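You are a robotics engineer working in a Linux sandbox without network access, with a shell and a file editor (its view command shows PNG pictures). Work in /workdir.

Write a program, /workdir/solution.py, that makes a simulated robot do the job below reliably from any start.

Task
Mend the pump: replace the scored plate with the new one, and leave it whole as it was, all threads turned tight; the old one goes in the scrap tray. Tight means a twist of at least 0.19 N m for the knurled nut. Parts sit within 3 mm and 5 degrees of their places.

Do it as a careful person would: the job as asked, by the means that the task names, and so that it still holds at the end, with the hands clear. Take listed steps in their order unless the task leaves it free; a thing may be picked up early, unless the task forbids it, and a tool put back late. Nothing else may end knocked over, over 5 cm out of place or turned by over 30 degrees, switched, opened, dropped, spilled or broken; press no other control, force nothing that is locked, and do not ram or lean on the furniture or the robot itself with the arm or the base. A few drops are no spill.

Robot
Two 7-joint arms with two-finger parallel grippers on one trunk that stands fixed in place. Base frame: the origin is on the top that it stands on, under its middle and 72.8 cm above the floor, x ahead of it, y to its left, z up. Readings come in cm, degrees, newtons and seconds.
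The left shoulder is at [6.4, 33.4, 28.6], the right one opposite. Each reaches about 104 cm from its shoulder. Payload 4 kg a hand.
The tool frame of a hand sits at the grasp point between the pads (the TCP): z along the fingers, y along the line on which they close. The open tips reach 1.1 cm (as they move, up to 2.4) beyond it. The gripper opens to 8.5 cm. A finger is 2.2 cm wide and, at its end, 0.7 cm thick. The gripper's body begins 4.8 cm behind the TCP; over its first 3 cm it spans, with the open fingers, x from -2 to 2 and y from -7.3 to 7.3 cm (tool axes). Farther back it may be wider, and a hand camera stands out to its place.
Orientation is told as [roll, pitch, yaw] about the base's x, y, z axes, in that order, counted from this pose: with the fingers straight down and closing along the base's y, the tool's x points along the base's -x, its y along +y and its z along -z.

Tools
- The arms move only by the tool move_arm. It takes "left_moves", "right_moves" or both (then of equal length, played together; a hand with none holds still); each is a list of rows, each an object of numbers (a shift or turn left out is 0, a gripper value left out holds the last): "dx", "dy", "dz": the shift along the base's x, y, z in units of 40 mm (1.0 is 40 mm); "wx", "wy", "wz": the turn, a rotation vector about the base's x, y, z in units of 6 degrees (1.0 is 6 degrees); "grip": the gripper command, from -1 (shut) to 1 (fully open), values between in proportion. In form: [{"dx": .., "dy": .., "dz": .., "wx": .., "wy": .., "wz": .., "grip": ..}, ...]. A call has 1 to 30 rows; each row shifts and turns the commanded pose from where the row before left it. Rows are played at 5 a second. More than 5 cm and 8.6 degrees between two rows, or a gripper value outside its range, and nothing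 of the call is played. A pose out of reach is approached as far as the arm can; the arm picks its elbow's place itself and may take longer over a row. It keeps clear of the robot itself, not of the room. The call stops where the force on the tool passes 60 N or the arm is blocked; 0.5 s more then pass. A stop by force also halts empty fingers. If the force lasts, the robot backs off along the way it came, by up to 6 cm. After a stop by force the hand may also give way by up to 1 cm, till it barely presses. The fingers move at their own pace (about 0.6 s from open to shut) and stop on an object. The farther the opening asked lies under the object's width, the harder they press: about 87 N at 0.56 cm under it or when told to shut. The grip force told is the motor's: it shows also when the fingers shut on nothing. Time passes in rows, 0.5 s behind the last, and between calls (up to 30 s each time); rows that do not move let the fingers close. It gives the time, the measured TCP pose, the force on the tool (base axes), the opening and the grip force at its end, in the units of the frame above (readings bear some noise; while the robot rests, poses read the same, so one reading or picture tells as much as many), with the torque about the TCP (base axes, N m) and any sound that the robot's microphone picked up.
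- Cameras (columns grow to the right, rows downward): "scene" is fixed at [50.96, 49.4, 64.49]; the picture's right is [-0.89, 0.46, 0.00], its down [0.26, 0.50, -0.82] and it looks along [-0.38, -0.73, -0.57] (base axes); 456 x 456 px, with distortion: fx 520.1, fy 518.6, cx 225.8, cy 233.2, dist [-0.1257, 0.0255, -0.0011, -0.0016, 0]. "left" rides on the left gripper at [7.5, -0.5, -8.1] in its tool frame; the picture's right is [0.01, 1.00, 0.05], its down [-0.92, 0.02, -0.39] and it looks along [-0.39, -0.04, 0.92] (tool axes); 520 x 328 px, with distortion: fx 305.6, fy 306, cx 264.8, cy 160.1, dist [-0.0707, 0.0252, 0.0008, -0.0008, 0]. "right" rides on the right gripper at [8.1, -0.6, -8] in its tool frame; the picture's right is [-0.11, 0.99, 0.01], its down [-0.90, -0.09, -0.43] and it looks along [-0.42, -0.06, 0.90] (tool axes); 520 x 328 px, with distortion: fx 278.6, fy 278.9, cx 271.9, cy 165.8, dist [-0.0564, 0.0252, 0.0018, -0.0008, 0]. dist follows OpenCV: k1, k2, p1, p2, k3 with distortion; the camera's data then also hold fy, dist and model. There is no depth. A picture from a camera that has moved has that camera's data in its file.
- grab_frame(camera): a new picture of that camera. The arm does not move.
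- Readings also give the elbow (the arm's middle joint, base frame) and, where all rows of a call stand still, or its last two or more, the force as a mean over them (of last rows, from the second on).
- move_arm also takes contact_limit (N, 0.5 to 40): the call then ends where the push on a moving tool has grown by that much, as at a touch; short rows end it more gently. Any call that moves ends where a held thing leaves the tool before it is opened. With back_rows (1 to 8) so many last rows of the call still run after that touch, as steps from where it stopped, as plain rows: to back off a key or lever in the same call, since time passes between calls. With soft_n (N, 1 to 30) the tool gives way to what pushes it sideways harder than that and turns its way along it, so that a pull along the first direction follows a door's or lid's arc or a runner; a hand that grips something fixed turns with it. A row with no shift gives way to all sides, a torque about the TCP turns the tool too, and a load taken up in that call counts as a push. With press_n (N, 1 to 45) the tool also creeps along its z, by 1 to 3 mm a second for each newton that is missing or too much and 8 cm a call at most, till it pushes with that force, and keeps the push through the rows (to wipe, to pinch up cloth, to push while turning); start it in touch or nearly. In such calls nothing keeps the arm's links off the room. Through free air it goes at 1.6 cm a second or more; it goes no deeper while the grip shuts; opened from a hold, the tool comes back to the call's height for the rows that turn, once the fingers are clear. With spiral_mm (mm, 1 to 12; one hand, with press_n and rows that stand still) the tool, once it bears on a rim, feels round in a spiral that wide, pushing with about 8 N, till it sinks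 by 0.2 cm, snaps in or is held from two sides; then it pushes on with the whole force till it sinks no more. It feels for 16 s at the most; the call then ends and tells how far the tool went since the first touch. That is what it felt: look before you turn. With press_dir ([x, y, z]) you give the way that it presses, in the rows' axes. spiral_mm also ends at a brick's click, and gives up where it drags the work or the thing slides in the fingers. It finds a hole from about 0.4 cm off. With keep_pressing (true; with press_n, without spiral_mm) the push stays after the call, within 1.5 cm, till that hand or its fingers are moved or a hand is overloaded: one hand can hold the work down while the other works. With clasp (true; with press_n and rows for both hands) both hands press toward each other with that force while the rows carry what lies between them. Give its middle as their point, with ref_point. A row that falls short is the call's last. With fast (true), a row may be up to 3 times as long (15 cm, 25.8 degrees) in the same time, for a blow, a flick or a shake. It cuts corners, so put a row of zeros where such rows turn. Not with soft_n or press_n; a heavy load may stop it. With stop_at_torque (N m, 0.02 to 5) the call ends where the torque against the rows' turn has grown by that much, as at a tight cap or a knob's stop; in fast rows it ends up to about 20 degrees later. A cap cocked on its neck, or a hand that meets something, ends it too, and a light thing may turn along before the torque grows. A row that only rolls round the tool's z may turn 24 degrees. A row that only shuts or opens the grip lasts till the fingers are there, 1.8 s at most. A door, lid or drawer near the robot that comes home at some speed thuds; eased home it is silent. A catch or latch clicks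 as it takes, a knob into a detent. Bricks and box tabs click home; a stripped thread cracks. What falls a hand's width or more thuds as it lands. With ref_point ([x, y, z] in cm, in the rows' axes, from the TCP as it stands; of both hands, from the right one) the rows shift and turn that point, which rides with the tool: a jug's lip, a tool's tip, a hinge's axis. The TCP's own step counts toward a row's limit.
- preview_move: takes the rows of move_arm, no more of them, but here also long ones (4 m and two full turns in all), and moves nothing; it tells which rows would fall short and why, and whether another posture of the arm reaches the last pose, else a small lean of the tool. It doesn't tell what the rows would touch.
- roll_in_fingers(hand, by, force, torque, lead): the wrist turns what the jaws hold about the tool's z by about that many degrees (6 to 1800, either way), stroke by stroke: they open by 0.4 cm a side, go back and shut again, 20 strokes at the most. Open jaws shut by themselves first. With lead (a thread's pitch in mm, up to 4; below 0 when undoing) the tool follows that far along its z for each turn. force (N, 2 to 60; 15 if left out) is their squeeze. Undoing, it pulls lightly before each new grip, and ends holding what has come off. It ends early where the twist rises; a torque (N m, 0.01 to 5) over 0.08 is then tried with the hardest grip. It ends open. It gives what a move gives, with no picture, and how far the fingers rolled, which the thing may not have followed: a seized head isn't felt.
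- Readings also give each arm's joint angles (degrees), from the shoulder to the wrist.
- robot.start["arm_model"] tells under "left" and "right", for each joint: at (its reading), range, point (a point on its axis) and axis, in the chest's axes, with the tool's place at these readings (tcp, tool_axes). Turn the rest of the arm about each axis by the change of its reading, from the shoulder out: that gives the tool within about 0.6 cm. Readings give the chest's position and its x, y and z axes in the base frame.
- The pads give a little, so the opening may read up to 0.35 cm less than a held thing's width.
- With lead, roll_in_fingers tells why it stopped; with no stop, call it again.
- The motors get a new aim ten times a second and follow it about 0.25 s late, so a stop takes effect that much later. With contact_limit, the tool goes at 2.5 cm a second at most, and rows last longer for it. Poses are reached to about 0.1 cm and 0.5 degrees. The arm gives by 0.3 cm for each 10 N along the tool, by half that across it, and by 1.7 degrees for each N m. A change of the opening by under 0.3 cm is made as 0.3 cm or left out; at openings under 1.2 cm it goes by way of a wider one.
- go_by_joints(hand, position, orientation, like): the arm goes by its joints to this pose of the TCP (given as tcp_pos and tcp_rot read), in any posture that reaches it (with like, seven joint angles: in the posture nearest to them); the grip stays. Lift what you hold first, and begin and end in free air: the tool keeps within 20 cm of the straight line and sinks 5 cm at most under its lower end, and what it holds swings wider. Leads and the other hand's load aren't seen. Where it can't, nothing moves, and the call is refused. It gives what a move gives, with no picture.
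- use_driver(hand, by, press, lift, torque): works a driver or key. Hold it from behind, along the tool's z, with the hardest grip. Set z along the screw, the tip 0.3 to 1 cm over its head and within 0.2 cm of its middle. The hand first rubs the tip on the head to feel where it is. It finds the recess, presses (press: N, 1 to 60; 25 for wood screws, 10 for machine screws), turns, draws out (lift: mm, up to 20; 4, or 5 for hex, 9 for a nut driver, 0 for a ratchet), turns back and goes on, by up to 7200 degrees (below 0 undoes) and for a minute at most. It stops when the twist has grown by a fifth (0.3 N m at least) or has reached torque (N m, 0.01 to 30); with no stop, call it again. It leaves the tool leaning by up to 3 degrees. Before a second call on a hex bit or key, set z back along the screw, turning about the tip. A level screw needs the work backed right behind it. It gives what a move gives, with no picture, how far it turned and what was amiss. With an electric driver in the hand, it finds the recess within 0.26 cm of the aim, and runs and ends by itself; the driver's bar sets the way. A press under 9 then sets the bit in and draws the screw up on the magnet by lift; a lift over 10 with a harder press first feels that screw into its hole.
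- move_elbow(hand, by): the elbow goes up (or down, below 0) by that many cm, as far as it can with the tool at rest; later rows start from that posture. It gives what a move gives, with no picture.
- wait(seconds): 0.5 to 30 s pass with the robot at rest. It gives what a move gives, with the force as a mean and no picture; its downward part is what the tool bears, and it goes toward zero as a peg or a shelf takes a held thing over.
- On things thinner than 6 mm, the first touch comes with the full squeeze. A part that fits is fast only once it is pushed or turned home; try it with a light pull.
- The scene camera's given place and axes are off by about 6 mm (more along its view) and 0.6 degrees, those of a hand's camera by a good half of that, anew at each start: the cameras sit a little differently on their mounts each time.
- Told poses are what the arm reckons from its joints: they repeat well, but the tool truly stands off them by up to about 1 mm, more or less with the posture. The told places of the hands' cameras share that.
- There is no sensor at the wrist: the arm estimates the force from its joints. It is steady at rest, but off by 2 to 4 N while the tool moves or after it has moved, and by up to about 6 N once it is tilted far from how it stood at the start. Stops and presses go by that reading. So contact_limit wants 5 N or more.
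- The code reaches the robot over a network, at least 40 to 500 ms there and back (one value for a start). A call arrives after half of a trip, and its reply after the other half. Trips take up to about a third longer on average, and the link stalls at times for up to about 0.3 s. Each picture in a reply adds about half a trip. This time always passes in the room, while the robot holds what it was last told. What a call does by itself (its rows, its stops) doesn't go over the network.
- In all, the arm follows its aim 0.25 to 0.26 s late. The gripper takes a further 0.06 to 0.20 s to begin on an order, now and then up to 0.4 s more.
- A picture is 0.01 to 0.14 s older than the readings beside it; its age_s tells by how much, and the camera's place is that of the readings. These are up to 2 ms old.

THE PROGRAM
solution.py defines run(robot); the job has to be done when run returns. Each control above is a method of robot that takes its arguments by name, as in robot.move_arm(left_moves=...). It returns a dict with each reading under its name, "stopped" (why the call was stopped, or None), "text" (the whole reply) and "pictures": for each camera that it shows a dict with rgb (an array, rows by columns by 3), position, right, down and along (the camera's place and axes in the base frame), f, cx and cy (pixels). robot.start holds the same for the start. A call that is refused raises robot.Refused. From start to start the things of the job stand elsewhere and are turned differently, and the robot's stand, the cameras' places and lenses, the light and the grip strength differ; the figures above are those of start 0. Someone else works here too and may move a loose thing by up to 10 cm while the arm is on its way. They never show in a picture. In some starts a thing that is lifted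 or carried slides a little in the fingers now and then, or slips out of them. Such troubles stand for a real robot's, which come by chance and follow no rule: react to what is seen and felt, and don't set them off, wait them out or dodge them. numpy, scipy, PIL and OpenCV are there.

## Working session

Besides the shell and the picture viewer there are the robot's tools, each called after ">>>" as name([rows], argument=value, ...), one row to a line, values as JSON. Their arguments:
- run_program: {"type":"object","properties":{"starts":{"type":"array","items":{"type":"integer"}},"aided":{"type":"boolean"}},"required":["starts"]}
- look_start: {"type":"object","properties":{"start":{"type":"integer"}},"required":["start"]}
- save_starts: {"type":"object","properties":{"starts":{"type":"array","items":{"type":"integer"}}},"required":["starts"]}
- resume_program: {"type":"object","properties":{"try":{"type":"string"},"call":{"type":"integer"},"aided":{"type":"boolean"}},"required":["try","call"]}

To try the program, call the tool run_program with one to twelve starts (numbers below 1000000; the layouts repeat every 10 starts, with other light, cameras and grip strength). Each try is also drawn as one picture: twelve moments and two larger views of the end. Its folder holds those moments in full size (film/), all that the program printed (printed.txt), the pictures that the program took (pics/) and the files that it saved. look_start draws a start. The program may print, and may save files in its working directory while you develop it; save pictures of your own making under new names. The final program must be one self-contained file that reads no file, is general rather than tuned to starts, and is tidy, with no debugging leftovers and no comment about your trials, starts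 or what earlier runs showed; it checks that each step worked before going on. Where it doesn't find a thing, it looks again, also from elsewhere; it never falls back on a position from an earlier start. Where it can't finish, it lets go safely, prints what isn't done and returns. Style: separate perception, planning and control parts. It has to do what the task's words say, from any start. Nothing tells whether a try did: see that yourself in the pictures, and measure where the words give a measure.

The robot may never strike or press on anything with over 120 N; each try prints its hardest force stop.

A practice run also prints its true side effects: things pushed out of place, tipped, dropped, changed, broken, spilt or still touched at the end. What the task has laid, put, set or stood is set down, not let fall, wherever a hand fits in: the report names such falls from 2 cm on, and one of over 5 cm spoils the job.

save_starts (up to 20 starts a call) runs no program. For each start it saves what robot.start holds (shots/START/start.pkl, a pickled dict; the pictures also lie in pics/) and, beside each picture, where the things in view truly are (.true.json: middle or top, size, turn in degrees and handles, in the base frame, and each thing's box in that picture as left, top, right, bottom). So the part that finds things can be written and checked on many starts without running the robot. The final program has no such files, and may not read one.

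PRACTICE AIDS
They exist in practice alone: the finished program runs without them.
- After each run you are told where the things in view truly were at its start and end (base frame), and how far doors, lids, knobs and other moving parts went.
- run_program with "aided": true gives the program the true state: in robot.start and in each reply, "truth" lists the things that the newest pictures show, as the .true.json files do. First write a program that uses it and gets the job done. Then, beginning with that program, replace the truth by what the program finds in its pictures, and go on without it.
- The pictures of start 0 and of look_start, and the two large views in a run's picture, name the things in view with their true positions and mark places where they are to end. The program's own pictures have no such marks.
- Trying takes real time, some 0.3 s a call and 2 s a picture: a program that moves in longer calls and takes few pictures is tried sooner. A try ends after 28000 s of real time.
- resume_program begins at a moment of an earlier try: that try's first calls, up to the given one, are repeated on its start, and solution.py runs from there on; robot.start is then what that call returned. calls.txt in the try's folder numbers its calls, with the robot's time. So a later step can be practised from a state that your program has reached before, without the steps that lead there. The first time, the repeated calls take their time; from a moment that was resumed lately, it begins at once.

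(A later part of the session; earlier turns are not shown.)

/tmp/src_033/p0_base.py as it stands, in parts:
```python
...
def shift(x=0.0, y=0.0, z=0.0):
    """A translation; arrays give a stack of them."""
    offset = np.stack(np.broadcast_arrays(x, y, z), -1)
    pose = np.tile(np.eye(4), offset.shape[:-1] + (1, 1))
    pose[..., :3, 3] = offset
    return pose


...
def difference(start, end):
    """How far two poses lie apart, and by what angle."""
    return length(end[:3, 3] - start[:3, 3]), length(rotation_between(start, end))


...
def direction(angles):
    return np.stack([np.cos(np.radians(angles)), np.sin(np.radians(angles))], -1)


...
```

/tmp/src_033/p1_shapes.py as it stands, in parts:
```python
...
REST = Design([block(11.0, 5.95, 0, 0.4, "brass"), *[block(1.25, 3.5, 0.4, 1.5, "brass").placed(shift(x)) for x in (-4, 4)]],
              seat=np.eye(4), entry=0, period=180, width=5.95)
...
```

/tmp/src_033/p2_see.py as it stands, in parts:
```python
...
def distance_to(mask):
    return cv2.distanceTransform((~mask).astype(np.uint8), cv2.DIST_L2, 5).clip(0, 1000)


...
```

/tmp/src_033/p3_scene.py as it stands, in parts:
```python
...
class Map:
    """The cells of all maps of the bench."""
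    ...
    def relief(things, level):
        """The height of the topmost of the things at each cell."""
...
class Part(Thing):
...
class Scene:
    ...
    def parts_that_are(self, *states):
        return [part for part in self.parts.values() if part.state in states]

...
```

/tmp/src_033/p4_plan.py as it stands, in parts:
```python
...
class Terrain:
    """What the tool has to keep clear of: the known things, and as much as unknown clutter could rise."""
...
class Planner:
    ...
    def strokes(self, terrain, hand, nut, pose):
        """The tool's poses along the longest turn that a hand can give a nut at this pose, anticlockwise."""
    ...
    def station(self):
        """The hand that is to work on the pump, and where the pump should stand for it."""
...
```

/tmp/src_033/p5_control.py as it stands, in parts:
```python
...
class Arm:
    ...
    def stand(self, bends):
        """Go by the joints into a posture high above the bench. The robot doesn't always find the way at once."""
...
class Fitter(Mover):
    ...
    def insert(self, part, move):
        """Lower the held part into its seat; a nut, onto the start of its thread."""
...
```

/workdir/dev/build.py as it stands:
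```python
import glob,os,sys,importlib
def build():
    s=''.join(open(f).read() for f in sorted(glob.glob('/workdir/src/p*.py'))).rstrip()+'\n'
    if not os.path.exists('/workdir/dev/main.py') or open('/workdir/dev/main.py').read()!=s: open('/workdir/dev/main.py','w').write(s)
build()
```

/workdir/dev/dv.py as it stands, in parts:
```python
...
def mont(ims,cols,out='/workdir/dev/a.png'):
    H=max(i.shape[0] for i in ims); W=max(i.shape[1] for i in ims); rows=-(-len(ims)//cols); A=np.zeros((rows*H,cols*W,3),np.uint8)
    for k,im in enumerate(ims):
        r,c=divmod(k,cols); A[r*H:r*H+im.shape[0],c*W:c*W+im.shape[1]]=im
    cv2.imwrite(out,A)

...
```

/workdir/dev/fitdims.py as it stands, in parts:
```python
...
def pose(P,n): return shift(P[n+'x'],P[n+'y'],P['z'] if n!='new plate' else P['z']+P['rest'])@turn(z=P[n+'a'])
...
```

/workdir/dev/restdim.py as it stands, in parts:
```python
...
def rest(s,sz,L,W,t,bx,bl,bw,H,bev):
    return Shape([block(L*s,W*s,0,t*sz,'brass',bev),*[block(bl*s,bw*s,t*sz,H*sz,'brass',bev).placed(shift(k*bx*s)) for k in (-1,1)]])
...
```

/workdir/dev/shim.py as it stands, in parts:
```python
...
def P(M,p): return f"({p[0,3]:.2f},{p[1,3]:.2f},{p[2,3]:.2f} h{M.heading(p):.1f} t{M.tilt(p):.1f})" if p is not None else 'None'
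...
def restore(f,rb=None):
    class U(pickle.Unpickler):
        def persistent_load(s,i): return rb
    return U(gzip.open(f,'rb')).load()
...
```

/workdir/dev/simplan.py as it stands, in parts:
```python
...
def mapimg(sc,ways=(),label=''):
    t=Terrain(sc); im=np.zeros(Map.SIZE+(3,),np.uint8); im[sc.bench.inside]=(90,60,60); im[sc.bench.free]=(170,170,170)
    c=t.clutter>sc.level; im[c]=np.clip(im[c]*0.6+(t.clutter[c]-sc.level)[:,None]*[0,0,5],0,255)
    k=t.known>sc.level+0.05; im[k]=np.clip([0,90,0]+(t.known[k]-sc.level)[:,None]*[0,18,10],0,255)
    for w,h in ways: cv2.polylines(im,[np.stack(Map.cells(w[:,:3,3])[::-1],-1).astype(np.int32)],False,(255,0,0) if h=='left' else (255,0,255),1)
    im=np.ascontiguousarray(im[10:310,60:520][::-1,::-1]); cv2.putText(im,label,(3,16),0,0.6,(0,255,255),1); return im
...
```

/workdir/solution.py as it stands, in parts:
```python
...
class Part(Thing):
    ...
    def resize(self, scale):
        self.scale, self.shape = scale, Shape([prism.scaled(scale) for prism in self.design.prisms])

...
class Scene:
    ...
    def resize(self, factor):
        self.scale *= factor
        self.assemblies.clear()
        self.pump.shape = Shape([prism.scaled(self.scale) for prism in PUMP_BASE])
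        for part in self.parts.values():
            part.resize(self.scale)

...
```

```bash
cd /workdir && cat > dev/stations.py <<'E'
import sys; sys.path.insert(0,'/workdir/dev')
from dv import *
import simplan
def state_before(run,word):
    for l in open(run+'/log.txt'):
        if l.startswith('STEP') and word in l:
            f=f"{run}/state_{l.split()[1][1:]}.pkl"; rep=shim.restore(f); sc=rep.scene
            if not hasattr(sc,'rest') or not isinstance(sc.rest,Part): sc.rest,sc.rest_home=Part("plate rest",design=REST,state="lost"),None
            return rep
def margin(pl,hand,pose):
    sc=pl.scene; t=Terrain(sc,[sc.pump,*sc.parts_that_are('seated')]); 
    for d in np.arange(0.2,3.1,0.2):
        for a in range(0,360,45):
            q=shift(*d*direction(a))@pose
            if any(len(pl.strokes(t,hand,sc.parts[n],q@sc.parts[n].seat))<8 for n in ('first nut','second nut')): return d
    return 3
if __name__=='__main__':
  for run in sys.argv[1:]:
    rep=state_before(run,'set_up')
    if rep is None: continue
    pl,sc=rep.planner,rep.scene; t0=time.time(); st=pl.station()
    print(run[5:],f"{st.cost:.0f}",st.hand,np.round(difference(st.goal,sc.pump.pose),1),shim.P(M,st.goal),'margin',round(margin(pl,st.hand,st.goal),1),f'{time.time()-t0:.1f}s',flush=True)
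E
python dev/stations.py runs/026_start24? runs/026_start253 runs/029_start283 runs/025_start233 runs/023_start213 runs/029_start27? 2>&1 | tail -30
```

```text
026_start240 0 left [0. 0.] (20.17,-22.90,-0.83 h94.0 t0.0) margin 3 0.2s
026_start241 0 left [0. 0.] (21.77,-10.27,-0.70 h102.4 t0.0) margin 3 0.2s
026_start242 31 left [5.4 0. ] (21.07,-26.83,-0.54 h-52.0 t0.0) margin 3 0.7s
026_start243 40 right [9.1 0. ] (23.90,26.63,-0.32 h-138.8 t0.0) margin 3 2.6s
026_start244 0 left [0. 0.] (18.77,-13.86,-0.44 h102.2 t0.0) margin 3 0.2s
026_start245 1 left [0. 0.] (10.95,-12.36,-0.33 h85.2 t0.0) margin 3 0.2s
026_start246 29 left [4.2 0. ] (14.15,-14.51,0.04 h-83.3 t0.0) margin 3 0.5s
026_start247 26 left [2.1 0. ] (16.46,-15.66,-0.13 h82.3 t0.0) margin 3 0.3s
026_start248 0 left [0. 0.] (21.57,-22.56,-0.56 h100.1 t0.0) margin 3 0.2s
026_start249 0 right [0. 0.] (14.29,5.67,-0.80 h-93.8 t0.0) margin 3 0.2s
026_start253 39 right [9. 0.] (22.54,26.72,-0.25 h-139.3 t0.0) margin 3 2.1s
Traceback (most recent call last):
  File "/workdir/dev/stations.py", line 19, in <module>
    rep=state_before(run,'set_up')
  File "/workdir/dev/stations.py", line 7, in state_before
    f=f"{run}/state_{l.split()[1][1:]}.pkl"; rep=shim.restore(f); sc=rep.scene
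                                                 ~~~~~~~~~~~~^^^
  File "/workdir/dev/shim.py", line 113, in restore
    return U(gzip.open(f,'rb')).load()
           ~~~~~~~~~~~~~~~~~~~~~~~~~^^
AttributeError: Can't get attribute 'Refused' on <module '__main__' from '/workdir/dev/stations.py'>
```

```bash
cd /workdir && cat > dev/solution_setup.py <<'E'
import sys; sys.path.insert(0,'/workdir/dev'); import shim
def run(robot): shim.run(robot,most=8,until='take_off')
E
cp dev/solution_setup.py solution.py
```

```text
(no output)
```

>>> run_program(starts=[413,403,313,323,333,343,353,363], aided=true)

```text
start 413: the program ran to its end; ended at 249 s after 112 calls; force stops 0; side effects: gp body was pushed out of place; picture: runs/034_start413/film.png
truly, at the start (base frame, cm): new plate middle [5.4, 12.9, 0.3], turned -142.0 degrees; gear case middle [22.5, 35.7, 4.5], turned -139.0 degrees; seal plate middle [22.5, 35.7, 5.5], turned -139.0 degrees; pump cover middle [22.5, 35.7, 6.4], turned -139.0 degrees; shaft coupling middle [23.6, 36.6, 8.5], turned -139.0 degrees; knurled nut middle [26.8, 39.4, 7.7], turned -139.0 degrees; knurled nut middle [18.2, 32.0, 7.8], turned 84.0 degrees; scored plate middle [22.5, 35.7, 3.4], turned -139.0 degrees; scrap tray top [43.4, 62.0, 0.1], turned -110.0 degrees; pump leaflet middle [46.0, 16.5, 13.9], turned -148.0 degrees; scrap tray middle [43.4, 62.0, 1.4], turned -110.0 degrees; pump base middle [22.5, 35.7, 4.0], turned -139.0 degrees
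truly, at the end (base frame, cm): new plate middle [5.4, 12.9, 0.3], turned -142.0 degrees; gear case middle [26.9, 25.1, 4.5], turned -139.0 degrees; drive gear middle [28.0, 26.1, 6.5], turned -139.0 degrees; idler gear middle [25.8, 24.2, 5.3], turned -121.0 degrees; seal plate middle [26.9, 25.1, 5.5], turned -139.0 degrees; pump cover middle [26.9, 25.1, 6.4], turned -139.0 degrees; shaft coupling middle [28.0, 26.1, 8.5], turned -139.0 degrees; knurled nut middle [31.2, 28.8, 7.7], turned -139.0 degrees; knurled nut middle [22.6, 21.5, 7.8], turned 84.0 degrees; scored plate middle [26.9, 25.2, 3.4], turned -139.0 degrees; scrap tray top [43.4, 62.0, 0.1], turned -110.0 degrees; pump base middle [26.9, 25.2, 4.0], turned -139.0 degrees; pump leaflet middle [46.0, 16.5, 13.9], turned -148.0 degrees; plate rest middle [0.5, 18.1, 0.5], turned -163.0 degrees; scrap tray middle [43.4, 62.0, 1.4], turned -110.0 degrees

start 403: the program ran to its end; ended at 248 s after 115 calls; force stops 0; side effects: gp body was pushed out of place; picture: runs/034_start403/film.png
truly, at the start (base frame, cm): new plate middle [5.3, 12.9, 0.3], turned -142.0 degrees; gear case middle [22.5, 35.7, 4.5], turned -139.0 degrees; seal plate middle [22.5, 35.7, 5.5], turned -139.0 degrees; pump cover middle [22.5, 35.7, 6.4], turned -139.0 degrees; shaft coupling middle [23.6, 36.6, 8.5], turned -139.0 degrees; knurled nut middle [26.8, 39.4, 7.7], turned -139.0 degrees; knurled nut middle [18.2, 32.0, 7.8], turned 84.0 degrees; scored plate middle [22.5, 35.7, 3.4], turned -139.0 degrees; scrap tray top [43.4, 62.0, 0.1], turned -110.0 degrees; pump leaflet middle [46.0, 16.5, 13.9], turned -148.0 degrees; scrap tray middle [43.4, 62.0, 1.4], turned -110.0 degrees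; pump base middle [22.5, 35.7, 4.0], turned -139.0 degrees
truly, at the end (base frame, cm): new plate middle [5.3, 12.9, 0.3], turned -142.0 degrees; gear case middle [22.6, 26.7, 4.5], turned -140.0 degrees; drive gear middle [23.6, 27.6, 6.5], turned -140.0 degrees; idler gear middle [21.5, 25.7, 5.3], turned -122.0 degrees; seal plate middle [22.6, 26.7, 5.5], turned -140.0 degrees; pump cover middle [22.6, 26.6, 6.4], turned -139.0 degrees; shaft coupling middle [23.6, 27.6, 8.5], turned -139.0 degrees; knurled nut middle [26.9, 30.3, 7.7], turned -139.0 degrees; knurled nut middle [18.2, 23.0, 7.8], turned 83.0 degrees; scored plate middle [22.6, 26.7, 3.4], turned -140.0 degrees; scrap tray top [43.4, 62.0, 0.1], turned -110.0 degrees; pump base middle [22.6, 26.7, 4.0], turned -140.0 degrees; plate rest middle [0.6, 17.9, 0.5], turned -164.0 degrees; pump leaflet middle [46.0, 16.5, 13.9], turned -148.0 degrees

start 313: the program ran to its end; ended at 279 s after 126 calls; force stops 0; side effects: gp body was pushed out of place; picture: runs/034_start313/film.png
truly, at the start (base frame, cm): new plate middle [5.4, 12.7, 0.3], turned -143.0 degrees; gear case middle [22.5, 35.7, 4.5], turned -139.0 degrees; seal plate middle [22.5, 35.7, 5.5], turned -139.0 degrees; pump cover middle [22.5, 35.7, 6.4], turned -139.0 degrees; shaft coupling middle [23.6, 36.6, 8.5], turned -139.0 degrees; knurled nut middle [26.8, 39.4, 7.7], turned -139.0 degrees; knurled nut middle [18.2, 32.0, 7.8], turned 84.0 degrees; scored plate middle [22.5, 35.7, 3.4], turned -139.0 degrees; scrap tray top [43.4, 62.0, 0.1], turned -110.0 degrees; pump leaflet middle [46.0, 16.5, 13.9], turned -148.0 degrees; scrap tray middle [43.4, 62.0, 1.4], turned -110.0 degrees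; pump base middle [22.5, 35.7, 4.0], turned -139.0 degrees
truly, at the end (base frame, cm): new plate middle [5.4, 12.7, 0.3], turned -143.0 degrees; gear case middle [22.6, 26.7, 4.5], turned -140.0 degrees; drive gear middle [23.7, 27.7, 6.5], turned -140.0 degrees; seal plate middle [22.6, 26.7, 5.5], turned -140.0 degrees; pump cover middle [22.6, 26.7, 6.4], turned -140.0 degrees; shaft coupling middle [23.7, 27.7, 8.5], turned -140.0 degrees; knurled nut middle [27.0, 30.4, 7.7], turned -140.0 degrees; knurled nut middle [18.3, 23.1, 7.8], turned 83.0 degrees; scored plate middle [22.6, 26.8, 3.4], turned -140.0 degrees; scrap tray top [43.4, 62.0, 0.1], turned -110.0 degrees; pump leaflet middle [46.0, 16.5, 13.9], turned -148.0 degrees

start 323: the program ran to its end; ended at 319 s after 126 calls; force stops 0; side effects: gp body was pushed out of place; picture: runs/034_start323/film.png
truly, at the start (base frame, cm): new plate middle [5.4, 12.8, 0.3], turned -142.0 degrees; gear case middle [22.5, 35.7, 4.5], turned -139.0 degrees; seal plate middle [22.5, 35.7, 5.5], turned -139.0 degrees; pump cover middle [22.5, 35.7, 6.4], turned -139.0 degrees; shaft coupling middle [23.6, 36.6, 8.5], turned -139.0 degrees; knurled nut middle [26.8, 39.4, 7.7], turned -139.0 degrees; knurled nut middle [18.2, 32.0, 7.8], turned 84.0 degrees; scored plate middle [22.5, 35.7, 3.4], turned -139.0 degrees; scrap tray top [43.4, 62.0, 0.1], turned -110.0 degrees; pump leaflet middle [46.0, 16.5, 13.9], turned -148.0 degrees; scrap tray middle [43.4, 62.0, 1.4], turned -110.0 degrees; pump base middle [22.5, 35.7, 4.0], turned -139.0 degrees
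truly, at the end (base frame, cm): new plate middle [5.4, 12.8, 0.3], turned -142.0 degrees; gear case middle [22.7, 26.8, 4.5], turned -139.0 degrees; drive gear middle [23.7, 27.8, 6.5], turned -139.0 degrees; seal plate middle [22.7, 26.8, 5.5], turned -139.0 degrees; pump cover middle [22.7, 26.8, 6.4], turned -139.0 degrees; shaft coupling middle [23.7, 27.8, 8.5], turned -139.0 degrees; knurled nut middle [27.0, 30.6, 7.7], turned -139.0 degrees; knurled nut middle [18.4, 23.2, 7.8], turned 84.0 degrees; scored plate middle [22.7, 26.9, 3.4], turned -139.0 degrees; scrap tray top [43.4, 62.0, 0.1], turned -110.0 degrees; pump leaflet middle [46.0, 16.5, 13.9], turned -148.0 degrees

start 333: the program ran to its end; ended at 170 s after 68 calls; force stops 0; side effects: none; picture: runs/034_start333/film.png
truly, at the start (base frame, cm): new plate middle [5.4, 12.8, 0.3], turned -142.0 degrees; gear case middle [22.5, 35.7, 4.5], turned -139.0 degrees; seal plate middle [22.5, 35.7, 5.5], turned -139.0 degrees; pump cover middle [22.5, 35.7, 6.4], turned -139.0 degrees; shaft coupling middle [23.6, 36.6, 8.5], turned -139.0 degrees; knurled nut middle [26.8, 39.4, 7.7], turned -139.0 degrees; knurled nut middle [18.2, 32.0, 7.8], turned 84.0 degrees; scored plate middle [22.5, 35.7, 3.4], turned -139.0 degrees; scrap tray top [43.4, 62.0, 0.1], turned -110.0 degrees; pump leaflet middle [45.4, 16.9, 13.9], turned -146.0 degrees; scrap tray middle [43.4, 62.0, 1.4], turned -110.0 degrees; pump base middle [22.5, 35.7, 4.0], turned -139.0 degrees
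truly, at the end (base frame, cm): new plate middle [5.4, 12.8, 0.3], turned -142.0 degrees; gear case middle [22.5, 35.7, 4.5], turned -139.0 degrees; seal plate middle [22.5, 35.7, 5.5], turned -139.0 degrees; pump cover middle [22.5, 35.7, 6.4], turned -139.0 degrees; shaft coupling middle [23.6, 36.6, 8.5], turned -139.0 degrees; knurled nut middle [26.8, 39.4, 7.7], turned -139.0 degrees; knurled nut middle [18.2, 32.0, 7.8], turned 84.0 degrees; scored plate middle [22.5, 35.7, 3.4], turned -139.0 degrees; scrap tray top [43.4, 62.0, 0.1], turned -110.0 degrees; plate rest middle [0.6, 18.0, 0.5], turned -163.0 degrees; pump base middle [22.5, 35.7, 4.0], turned -139.0 degrees; pump leaflet middle [45.4, 16.9, 13.9], turned -146.0 degrees

start 343: the program ran to its end; ended at 255 s after 117 calls; force stops 0; side effects: gp body was pushed out of place; picture: runs/034_start343/film.png
truly, at the start (base frame, cm): new plate middle [5.4, 12.8, 0.3], turned -142.0 degrees; gear case middle [22.5, 35.7, 4.5], turned -139.0 degrees; seal plate middle [22.5, 35.7, 5.5], turned -139.0 degrees; pump cover middle [22.5, 35.7, 6.4], turned -139.0 degrees; shaft coupling middle [23.6, 36.6, 8.5], turned -139.0 degrees; knurled nut middle [26.8, 39.4, 7.7], turned -139.0 degrees; knurled nut middle [18.2, 32.0, 7.8], turned 84.0 degrees; scored plate middle [22.5, 35.7, 3.4], turned -139.0 degrees; scrap tray top [43.4, 62.0, 0.1], turned -110.0 degrees; scrap tray middle [43.4, 62.0, 1.4], turned -110.0 degrees; pump leaflet middle [46.0, 16.5, 13.9], turned -148.0 degrees; pump base middle [22.5, 35.7, 4.0], turned -139.0 degrees
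truly, at the end (base frame, cm): new plate middle [5.4, 12.8, 0.3], turned -142.0 degrees; gear case middle [22.5, 26.7, 4.5], turned -139.0 degrees; drive gear middle [23.6, 27.6, 6.5], turned -139.0 degrees; idler gear middle [21.5, 25.8, 5.3], turned -121.0 degrees; seal plate middle [22.5, 26.7, 5.5], turned -139.0 degrees; pump cover middle [22.5, 26.7, 6.4], turned -139.0 degrees; shaft coupling middle [23.6, 27.6, 8.5], turned -139.0 degrees; knurled nut middle [26.8, 30.4, 7.7], turned -139.0 degrees; knurled nut middle [18.2, 23.0, 7.8], turned 84.0 degrees; scored plate middle [22.5, 26.7, 3.4], turned -139.0 degrees; scrap tray top [43.4, 62.0, 0.1], turned -110.0 degrees; pump base middle [22.5, 26.7, 4.0], turned -139.0 degrees; pump leaflet middle [46.0, 16.5, 13.9], turned -148.0 degrees; plate rest middle [0.6, 17.9, 0.5], turned -164.0 degrees; scrap tray middle [43.4, 62.0, 1.4], turned -110.0 degrees

start 353: the simulator could not run this start; take another

start 363: the simulator could not run this start; take another
```

```bash
cd /workdir && cp /tmp/solution_033.py solution.py; for s in 413 333 313; do echo == $s; grep -v "^      #" runs/034_start$s/log.txt | grep -v "look_at\|match_pump" | cut -c1-200 | tail -22; done; cat > /tmp/m.py <<'E'
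import sys; sys.path.insert(0,'/workdir/dev')
from stations import *
ims=[]
for s in (413,403,333,313):
    rep=state_before(f'runs/034_start{s}','set_up'); ims.append(simplan.mapimg(rep.scene,label=str(s)))
mont([cv2.resize(i,None,fx=1.5,fy=1.5,interpolation=0) for i in ims],2)
E
sed -i 's/^import simplan/import simplan, __main__\n__main__.Refused=type("Refused",(Exception,),{})/' dev/stations.py; python /tmp/m.py
```

```text
== 413
  slide_pump (27.01,25.22,-0.24 h-139.2 t0.0)
  close_on cover (-0.57,0.00,2.31 h-0.0 t160.0)
    090_left.png spot_pump True 0.65/0.65/0.64x2 (22.53,35.73,-0.24 h-139.3 t0.0) ERR [0.03 0.03 0.04] yaw -0.3 truetilt 0 0.2s
    090_left.png spot cover True 0.71/0.71/0.71x1 seated (22.52,35.70,5.88 h-139.2 t0.0) rise -0.01 ERR [ 0.02 -0.    0.03] yaw -0.2 truetilt 0 0.0s
    094_left.png spot_pump True 0.66/0.66/0.43x2 (22.53,35.72,-0.25 h-139.2 t0.0) ERR [0.03 0.02 0.04] yaw -0.2 truetilt 0 0.2s
    094_left.png spot cover True 0.78/0.78/0.78x1 seated (22.52,35.70,5.87 h-139.2 t0.0) rise -0.01 ERR [0.02 0.   0.02] yaw -0.2 truetilt 0 0.0s
    102_left.png spot_pump True 0.64/0.64/0.37x2 (26.93,25.18,-0.24 h-139.2 t0.0) ERR [ 0.03 -0.02  0.04] yaw -0.2 truetilt 0 0.1s
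  calibrate
    calib [-0.15 -0.13 -0.08] [0.01 0.02 0.55] (26.90,25.17,-0.26 h-139.6 t0.0) 1.0
    plan move drive gear bench Move(15,right,bench,(22.00,35.00,-0.26 h160.4 t0.0)) 0.1s
    plan move idler gear bench Move(27,right,bench,(14.00,21.00,-0.26 h178.4 t0.0)) 0.2s
    plan move first nut bench Move(21,right,bench,(14.00,9.00,-0.26 h40.4 t0.0)) 0.1s
    plan move second nut bench Move(31,right,bench,(18.00,29.00,-0.26 h130.4 t0.0)) 0.3s
    plan move coupling bench Move(31,right,bench,(18.00,17.00,-0.30 h-19.6 t0.0)) 0.2s
    plan move scored plate tray Move(45,left,tray,(43.40,62.05,0.06 h-109.8 t0.0)) 0.3s
    plan move new plate seat Move(12,right,seat,(26.90,25.17,3.12 h-139.6 t0.0)) 0.0s
    plan move gear case bench Move(30,right,bench,(20.00,-1.00,-0.26 h-64.6 t0.0)) 0.7s
    plan move seal plate bench Move(38,right,bench,(34.00,-11.00,-0.26 h-154.6 t0.0)) 0.8s
    plan move cover bench Move(43,right,bench,(42.00,37.00,-0.26 h-124.6 t0.0)) 0.9s
STEP #112 t=248 real=338,331MB take_off coupling
STOPPED BY HARNESS
END t=248 real=338
== 333
  find_tray
    077_left.png tray True (43.31,61.88,-0.28 h70.6 t0.0) [20.99 11.09  6.8 ] [{'name': 'scrap tray', 'top': [43.4, 62.0, 0.1], 'size': [20.7, 10.8], 'yaw': -110.0}, {'name': 'scrap tray', 'centre': [
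    081_left.png tray True (43.43,62.02,-0.28 h70.5 t0.0) [21.28 11.18  6.8 ] [{'name': 'scrap tray', 'top': [43.4, 62.0, 0.1], 'size': [20.7, 10.8], 'yaw': -110.0}, {'name': 'scrap tray', 'centre': [
  find new plate
    sightings ['(6.23,13.41,0.72 h38.8 t1.7)', '(80.39,85.01,0.72 h132.0 t0.4)', '(1.98,18.18,0.72 h17.7 t4.2)', '(91.78,81.19,0.72 h42.1 t1.2)', '(23.32,38.64,0.72 h40.9 t1.4)', '(84.63,73.49,0.72 h1
    086_left.png locate new plate 1 22 | 0.83 (5.32,12.74,-0.04 h38.2 t6.5) ERR [-0.06 -0.09 -0.04] yaw 0.2 truetilt 6 | 0.21 (1.31,18.91,-0.28 h16.7 t0.0) ERR [-4.09  6.11 -0.27] yaw -21.3 truetilt 6
STEP #68 t=169 real=196,314MB set_up
    plan station Move(inf,None,None,None) 8.9s
  slide_pump (22.54,35.68,-0.28 h-139.2 t0.0)
    plan move drive gear bench Move(36,left,bench,(30.00,27.00,-0.28 h-109.2 t0.0)) 0.1s
    plan move idler gear bench Move(45,right,bench,(16.00,21.00,-0.28 h-1.2 t0.0)) 0.1s
    plan move first nut bench Move(50,right,bench,(24.00,23.00,-0.28 h-49.2 t0.0)) 0.1s
    plan move second nut bench Move(31,left,bench,(34.00,45.00,-0.28 h160.8 t0.0)) 0.1s
    plan move coupling bench Move(36,left,bench,(36.00,33.00,-0.32 h-109.2 t0.0)) 0.1s
    plan move scored plate tray Move(29,left,tray,(43.43,62.02,0.02 h-109.5 t0.0)) 0.3s
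    plan move new plate seat Move(41,right,seat,(22.54,35.68,3.11 h-139.2 t0.0)) 0.0s
    plan move gear case bench Move(37,left,bench,(18.00,49.00,-0.28 h-139.2 t0.0)) 0.1s
    plan move seal plate bench Move(43,left,bench,(46.00,41.00,-0.28 h-154.2 t0.0)) 0.1s
    plan move cover bench Move(49,left,bench,(60.00,51.00,-0.28 h160.8 t0.0)) 0.2s
STEP #68 t=169 real=207,314MB take_off coupling
STOPPED BY HARNESS
END t=169 real=207
== 313
STEP #104 t=227 real=235,315MB set_up
    plan station Move(39,right,None,(22.56,26.74,-0.26 h-139.6 t0.0)) 2.2s
  slide_pump (22.56,26.74,-0.26 h-139.6 t0.0)
  close_on cover (-0.71,0.00,2.33 h-0.0 t155.0)
    134_left.png spot_pump True 0.65/0.65/0.64x2 (22.55,35.74,-0.25 h-139.4 t0.0) ERR [0.05 0.04 0.02] yaw -0.4 truetilt 0 0.2s
    134_left.png spot cover True 0.79/0.79/0.79x1 seated (22.53,35.75,5.85 h-139.4 t0.0) rise -0.01 ERR [ 0.03  0.05 -0.01] yaw -0.4 truetilt 0 0.0s
    137_left.png spot_pump True 0.67/0.67/0.51x2 (22.54,35.76,-0.24 h-139.5 t0.0) ERR [0.04 0.06 0.03] yaw -0.5 truetilt 0 0.1s
    137_left.png spot cover True 0.68/0.68/0.68x1 seated (22.53,35.77,5.86 h-139.5 t0.0) rise -0.01 ERR [0.03 0.07 0.  ] yaw -0.5 truetilt 0 0.0s
    146_left.png spot_pump True 0.59/0.59/0.53x2 (22.64,26.77,-0.26 h-139.9 t0.0) ERR [ 0.04 -0.03  0.01] yaw 0.1 truetilt 0 0.2s
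    plan move drive gear bench Move(27,right,bench,(36.00,31.00,-0.26 h-109.9 t0.0)) 0.2s
    plan move idler gear bench Move(26,right,bench,(14.00,7.00,-0.26 h-91.9 t0.0)) 0.2s
    plan move first nut bench Move(24,right,bench,(16.00,13.00,-0.26 h-19.9 t0.0)) 0.1s
    plan move second nut bench Move(24,right,bench,(20.00,35.00,-0.26 h160.1 t0.0)) 0.2s
    plan move coupling bench Move(33,right,bench,(32.00,39.00,-0.30 h-139.9 t0.0)) 0.3s
    plan move scored plate tray Move(63,left,tray,(43.52,62.14,0.04 h-110.0 t0.0)) 0.3s
    plan move new plate seat Move(12,right,seat,(22.64,26.77,3.11 h-139.9 t0.0)) 0.0s
    plan move gear case bench Move(37,right,bench,(16.00,-5.00,-0.26 h-124.9 t0.0)) 0.7s
    plan move seal plate bench Move(51,right,bench,(22.00,45.00,-0.26 h-94.9 t0.0)) 0.7s
    plan move cover bench Move(64,right,bench,(28.00,-15.00,-0.26 h-169.8 t0.0)) 0.8s
STEP #126 t=279 real=339,315MB take_off coupling
STOPPED BY HARNESS
END t=279 real=339
```

View /workdir/dev/a.png

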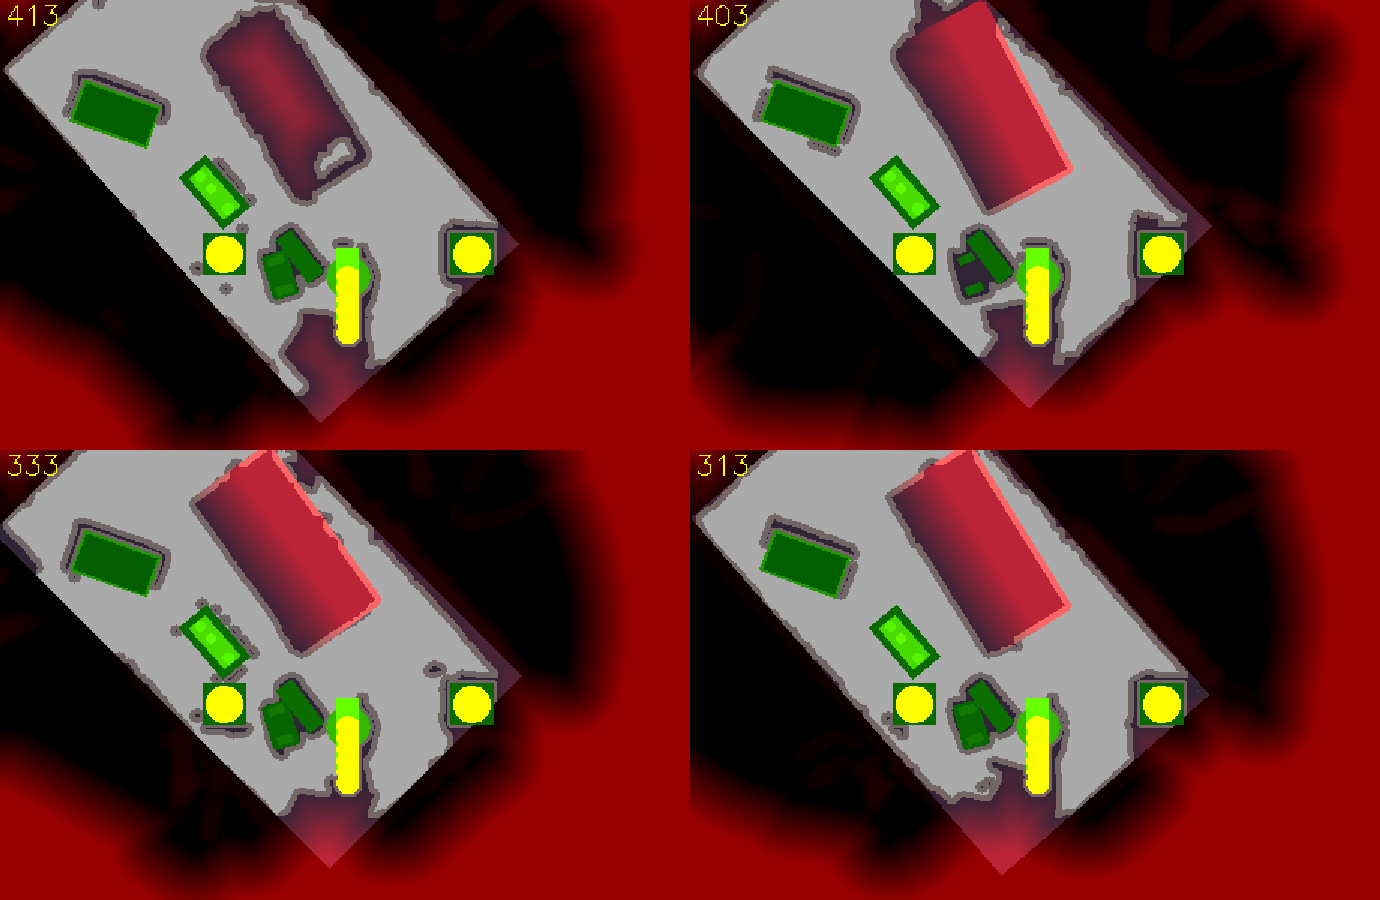

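```bash
cd /workdir && cat > /tmp/m.py <<'E'
import sys; sys.path.insert(0,'/workdir/dev')
from stations import *
for run in sorted(glob.glob('runs/02[3-9]_*')+glob.glob('runs/03[024]_*')):
    if not os.path.exists(run+'/log.txt'): continue
    try: rep=state_before(run,'set_up') or state_before(run,'test')
    except Exception as e: print(run,'x',type(e).__name__); continue
    if rep is None: continue
    sc=rep.scene; b=sc.bench
    lab,n=ndimage.label(~b.free); areas=ndimage.sum(np.ones_like(lab),lab,range(1,n+1))*0.16
    d=Map.distance_to(Map.relief([sc.pump],-np.inf)>-np.inf)
    sp=[(round(a,1),round(d[lab==k+1].min(),1),round(d[lab==k+1].max(),1)) for k,a in enumerate(areas) if a<100 and d[lab==k+1].min()<6]
    print(run[5:],'stand' if b.stand.max()>0 else 'NOSTAND',[tuple(map(float,x)) for x in sp] and ' '.join(f'{a:.1f}@{x:.1f}-{y:.1f}' for a,x,y in sp), '' if sc.rest.pose is None else f'rest z {sc.rest.pose[2,3]-sc.level:.2f}')
E
python /tmp/m.py 2>&1 | grep -v "stand \[\] $" | cut -c1-170; sed -n 1,135p src/p2_see.py
```

```text
Traceback (most recent call last):
  File "/tmp/m.py", line 9, in <module>
    lab,n=ndimage.label(~b.free); areas=ndimage.sum(np.ones_like(lab),lab,range(1,n+1))*0.16
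                         ^^^^^^
  File "/workdir/dev/main.py", line 796, in free
    opened = ndimage.binary_opening(self.inside & ~self.cluttered, np.ones((5, 5)))
                                                   ^^^^^^^^^^^^^^
  File "/workdir/dev/main.py", line 792, in cluttered
    return (self.plain <= 0.4 * self.looks + 0.3) | (self.stand > 0)
                                                     ^^^^^^^^^^
AttributeError: 'BenchMap' object has no attribute 'stand'
# ======================================================================================
# Perception
# ======================================================================================

# Ranges of hue, saturation and brightness, with the bench's grey as white.
COLOURS = {
    "green": ((120, 190), (0.17, 1.0), (0.2, 9)),
    "red": ((-35, 15), (0.45, 1.0), (0.2, 9)),
    "orange": ((10, 34), (0.5, 1.0), (0.7, 9)),
    "brass": ((20, 62), (0.25, 1.0), (0.5, 9)),
    "brown": ((8, 45), (0.25, 1.0), (0.1, 1.5)),
    "black": ((-60, 300), (0.0, 1.0), (0.0, 0.6)),
    "grey": ((-60, 300), (0.0, 0.22), (0.35, 9)),
    "glare": ((-60, 300), (0.0, 0.25), (1.35, 9)),
}
SLANTS = 8  # classes of edge direction


def distance_to(mask):
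    return cv2.distanceTransform((~mask).astype(np.uint8), cv2.DIST_L2, 5).clip(0, 1000)


def large_patches(mask, least):
    labels = ndimage.label(mask, np.ones((3, 3)))[0]
    return mask & (np.bincount(labels.ravel()) >= least)[labels]


def longest_run(mask):
    runs = ndimage.label(mask)[0]
    return runs == 1 + np.bincount(runs, minlength=2)[1:].argmax()


def slant_class(angles):
    return np.round(angles * SLANTS / 180).astype(int) % SLANTS


class View:
    """One picture with its camera. A hand's view also knows what its fingers cover."""

    def __init__(self, picture, white=None, correction=np.eye(4), tool=None, opening=0.0):
        self.picture, self.white = picture, white
        axes = np.column_stack([picture[key] for key in ("right", "down", "along")])
        self.told_pose = frame(axes, picture["position"])
        self.pose = self.told_pose @ correction
        self.clear = np.zeros(picture["rgb"].shape[:2], np.uint8)
        self.clear[3:-3, 3:-3] = 1
        if tool is not None:
            for piece in finger_pieces(opening):
                self.blot(self.clear, apply(tool, piece), 9)

    def blot(self, mask, corners, border):
        """Clear the mask where a convex body shows."""
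        outline = cv2.convexHull(self.project(corners).astype(np.int32))
        cv2.fillConvexPoly(mask, outline, 0)
        cv2.polylines(mask, [outline], True, 0, border)

    @property
    def eye(self):
        return self.pose[:3, 3]

    def eye_in(self, pose):
        return (self.eye - pose[:3, 3]) @ pose[:3, :3]

    def forget(self):
        """Free the memory of what has been worked out from the picture."""
        for name in ("image", "gradients", "colours", "to_edges"):
            vars(self).pop(name, None)

    @cached_property
    def image(self):
        return ((self.picture["rgb"] + 1.0) / self.white).astype(np.float32)

    @cached_property
    def gradients(self):
        """The three channels' gradients along the columns, and along the rows."""
        fine, coarse = (cv2.GaussianBlur(self.image, (0, 0), blur) for blur in (0.6, 6))
        return [cv2.Sobel(fine, -1, dx, 1 - dx) / (8 * coarse + 2) for dx in (1, 0)]

    @cached_property
    def grain(self):
        """The gradient below which nothing counts as an edge."""
        return max(0.012, 3.0 * np.median(length(self.gradients[0][::3, ::3])))

    @cached_property
    def colours(self):
        hue, saturation, value = cv2.split(cv2.cvtColor(cv2.blur(self.image, (3, 3)), cv2.COLOR_RGB2HSV))
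        channels = (hue + 60) % 360 - 60, saturation, value
        masks = {name: np.all([(low <= c) & (c <= high) for c, (low, high) in zip(channels, ranges)], 0)
                 for name, ranges in COLOURS.items()}
        return {**masks, "brass": masks["brass"] + 0.4 * masks["glare"]}

    @cached_property
    def to_edges(self):
        """For each class of slant, every pixel's distance to the nearest edge of that class."""
        gx, gy = self.gradients
        edges = cv2.Canny(*[(100 * g / self.grain).astype(np.int16) for g in (gx, gy)], 55, 110, L2gradient=True)
        slants = slant_class(np.degrees(np.arctan2(2 * (gx * gy).sum(2), (gx * gx - gy * gy).sum(2))) / 2)
        return np.array([distance_to((edges > 0) & (slants == k) & (self.clear > 0)) for k in range(SLANTS)])

    @cached_property
    def plain(self):
        """Where the picture is as grey and smooth as the bare bench, specks aside."""
        fine, coarse = (cv2.GaussianBlur(np.log(self.image + 0.1), (0, 0), blur) for blur in (1.3, 4.2))
        roughness = np.hypot(*(length(cv2.Sobel(fine - coarse, -1, dx, 1 - dx)) / 8 for dx in (1, 0)))
        rough = large_patches(roughness > max(0.006, 3.8 * np.percentile(roughness, 30)), 150)
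        return self.colours["grey"] & ~rough

    def project(self, points, pose=None):
        pose = self.pose if pose is None else pose
        seen = (points - pose[:3, 3]) @ pose[:3, :3]
        depth = np.maximum(seen[..., 2], 1e-3)
        x, y = np.clip(seen[..., 0] / depth, -2, 2), np.clip(seen[..., 1] / depth, -2, 2)
        k1, k2, p1, p2, k3 = self.picture.get("dist", np.zeros(5))
        r2 = np.minimum(x * x + y * y, 2.5)
        radial = 1 + r2 * (k1 + r2 * (k2 + r2 * k3))
        x, y = (x * radial + 2 * p1 * x * y + p2 * (r2 + 2 * x * x),
                y * radial + 2 * p2 * x * y + p1 * (r2 + 2 * y * y))
        return np.stack([x * self.picture["f"] + self.picture["cx"],
                         y * self.picture.get("fy", self.picture["f"]) + self.picture["cy"]], -1)

    def cells(self, points):
        """The rows and columns where points show; outside the picture, its border, which isn't clear."""
        pixels = np.clip(self.project(points) + 0.5, 0, np.array(self.clear.shape[::-1]) - 1).astype(int)
        return pixels[..., 1], pixels[..., 0]

    def sees(self, points, things=()):
        """Which points are in the picture, and behind neither the fingers nor one of the things."""
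        shown = self.clear[self.cells(points)] > 0
        for thing in things:
            shown[shown] = ~thing.shape.hides(apply(inverse(thing.pose), points[shown]), self.eye_in(thing.pose))
        return shown

    def sight_past(self, things, border=15):
        """The mask of the pixels that neither the fingers nor the things cover."""
        sight = self.clear.copy()
```

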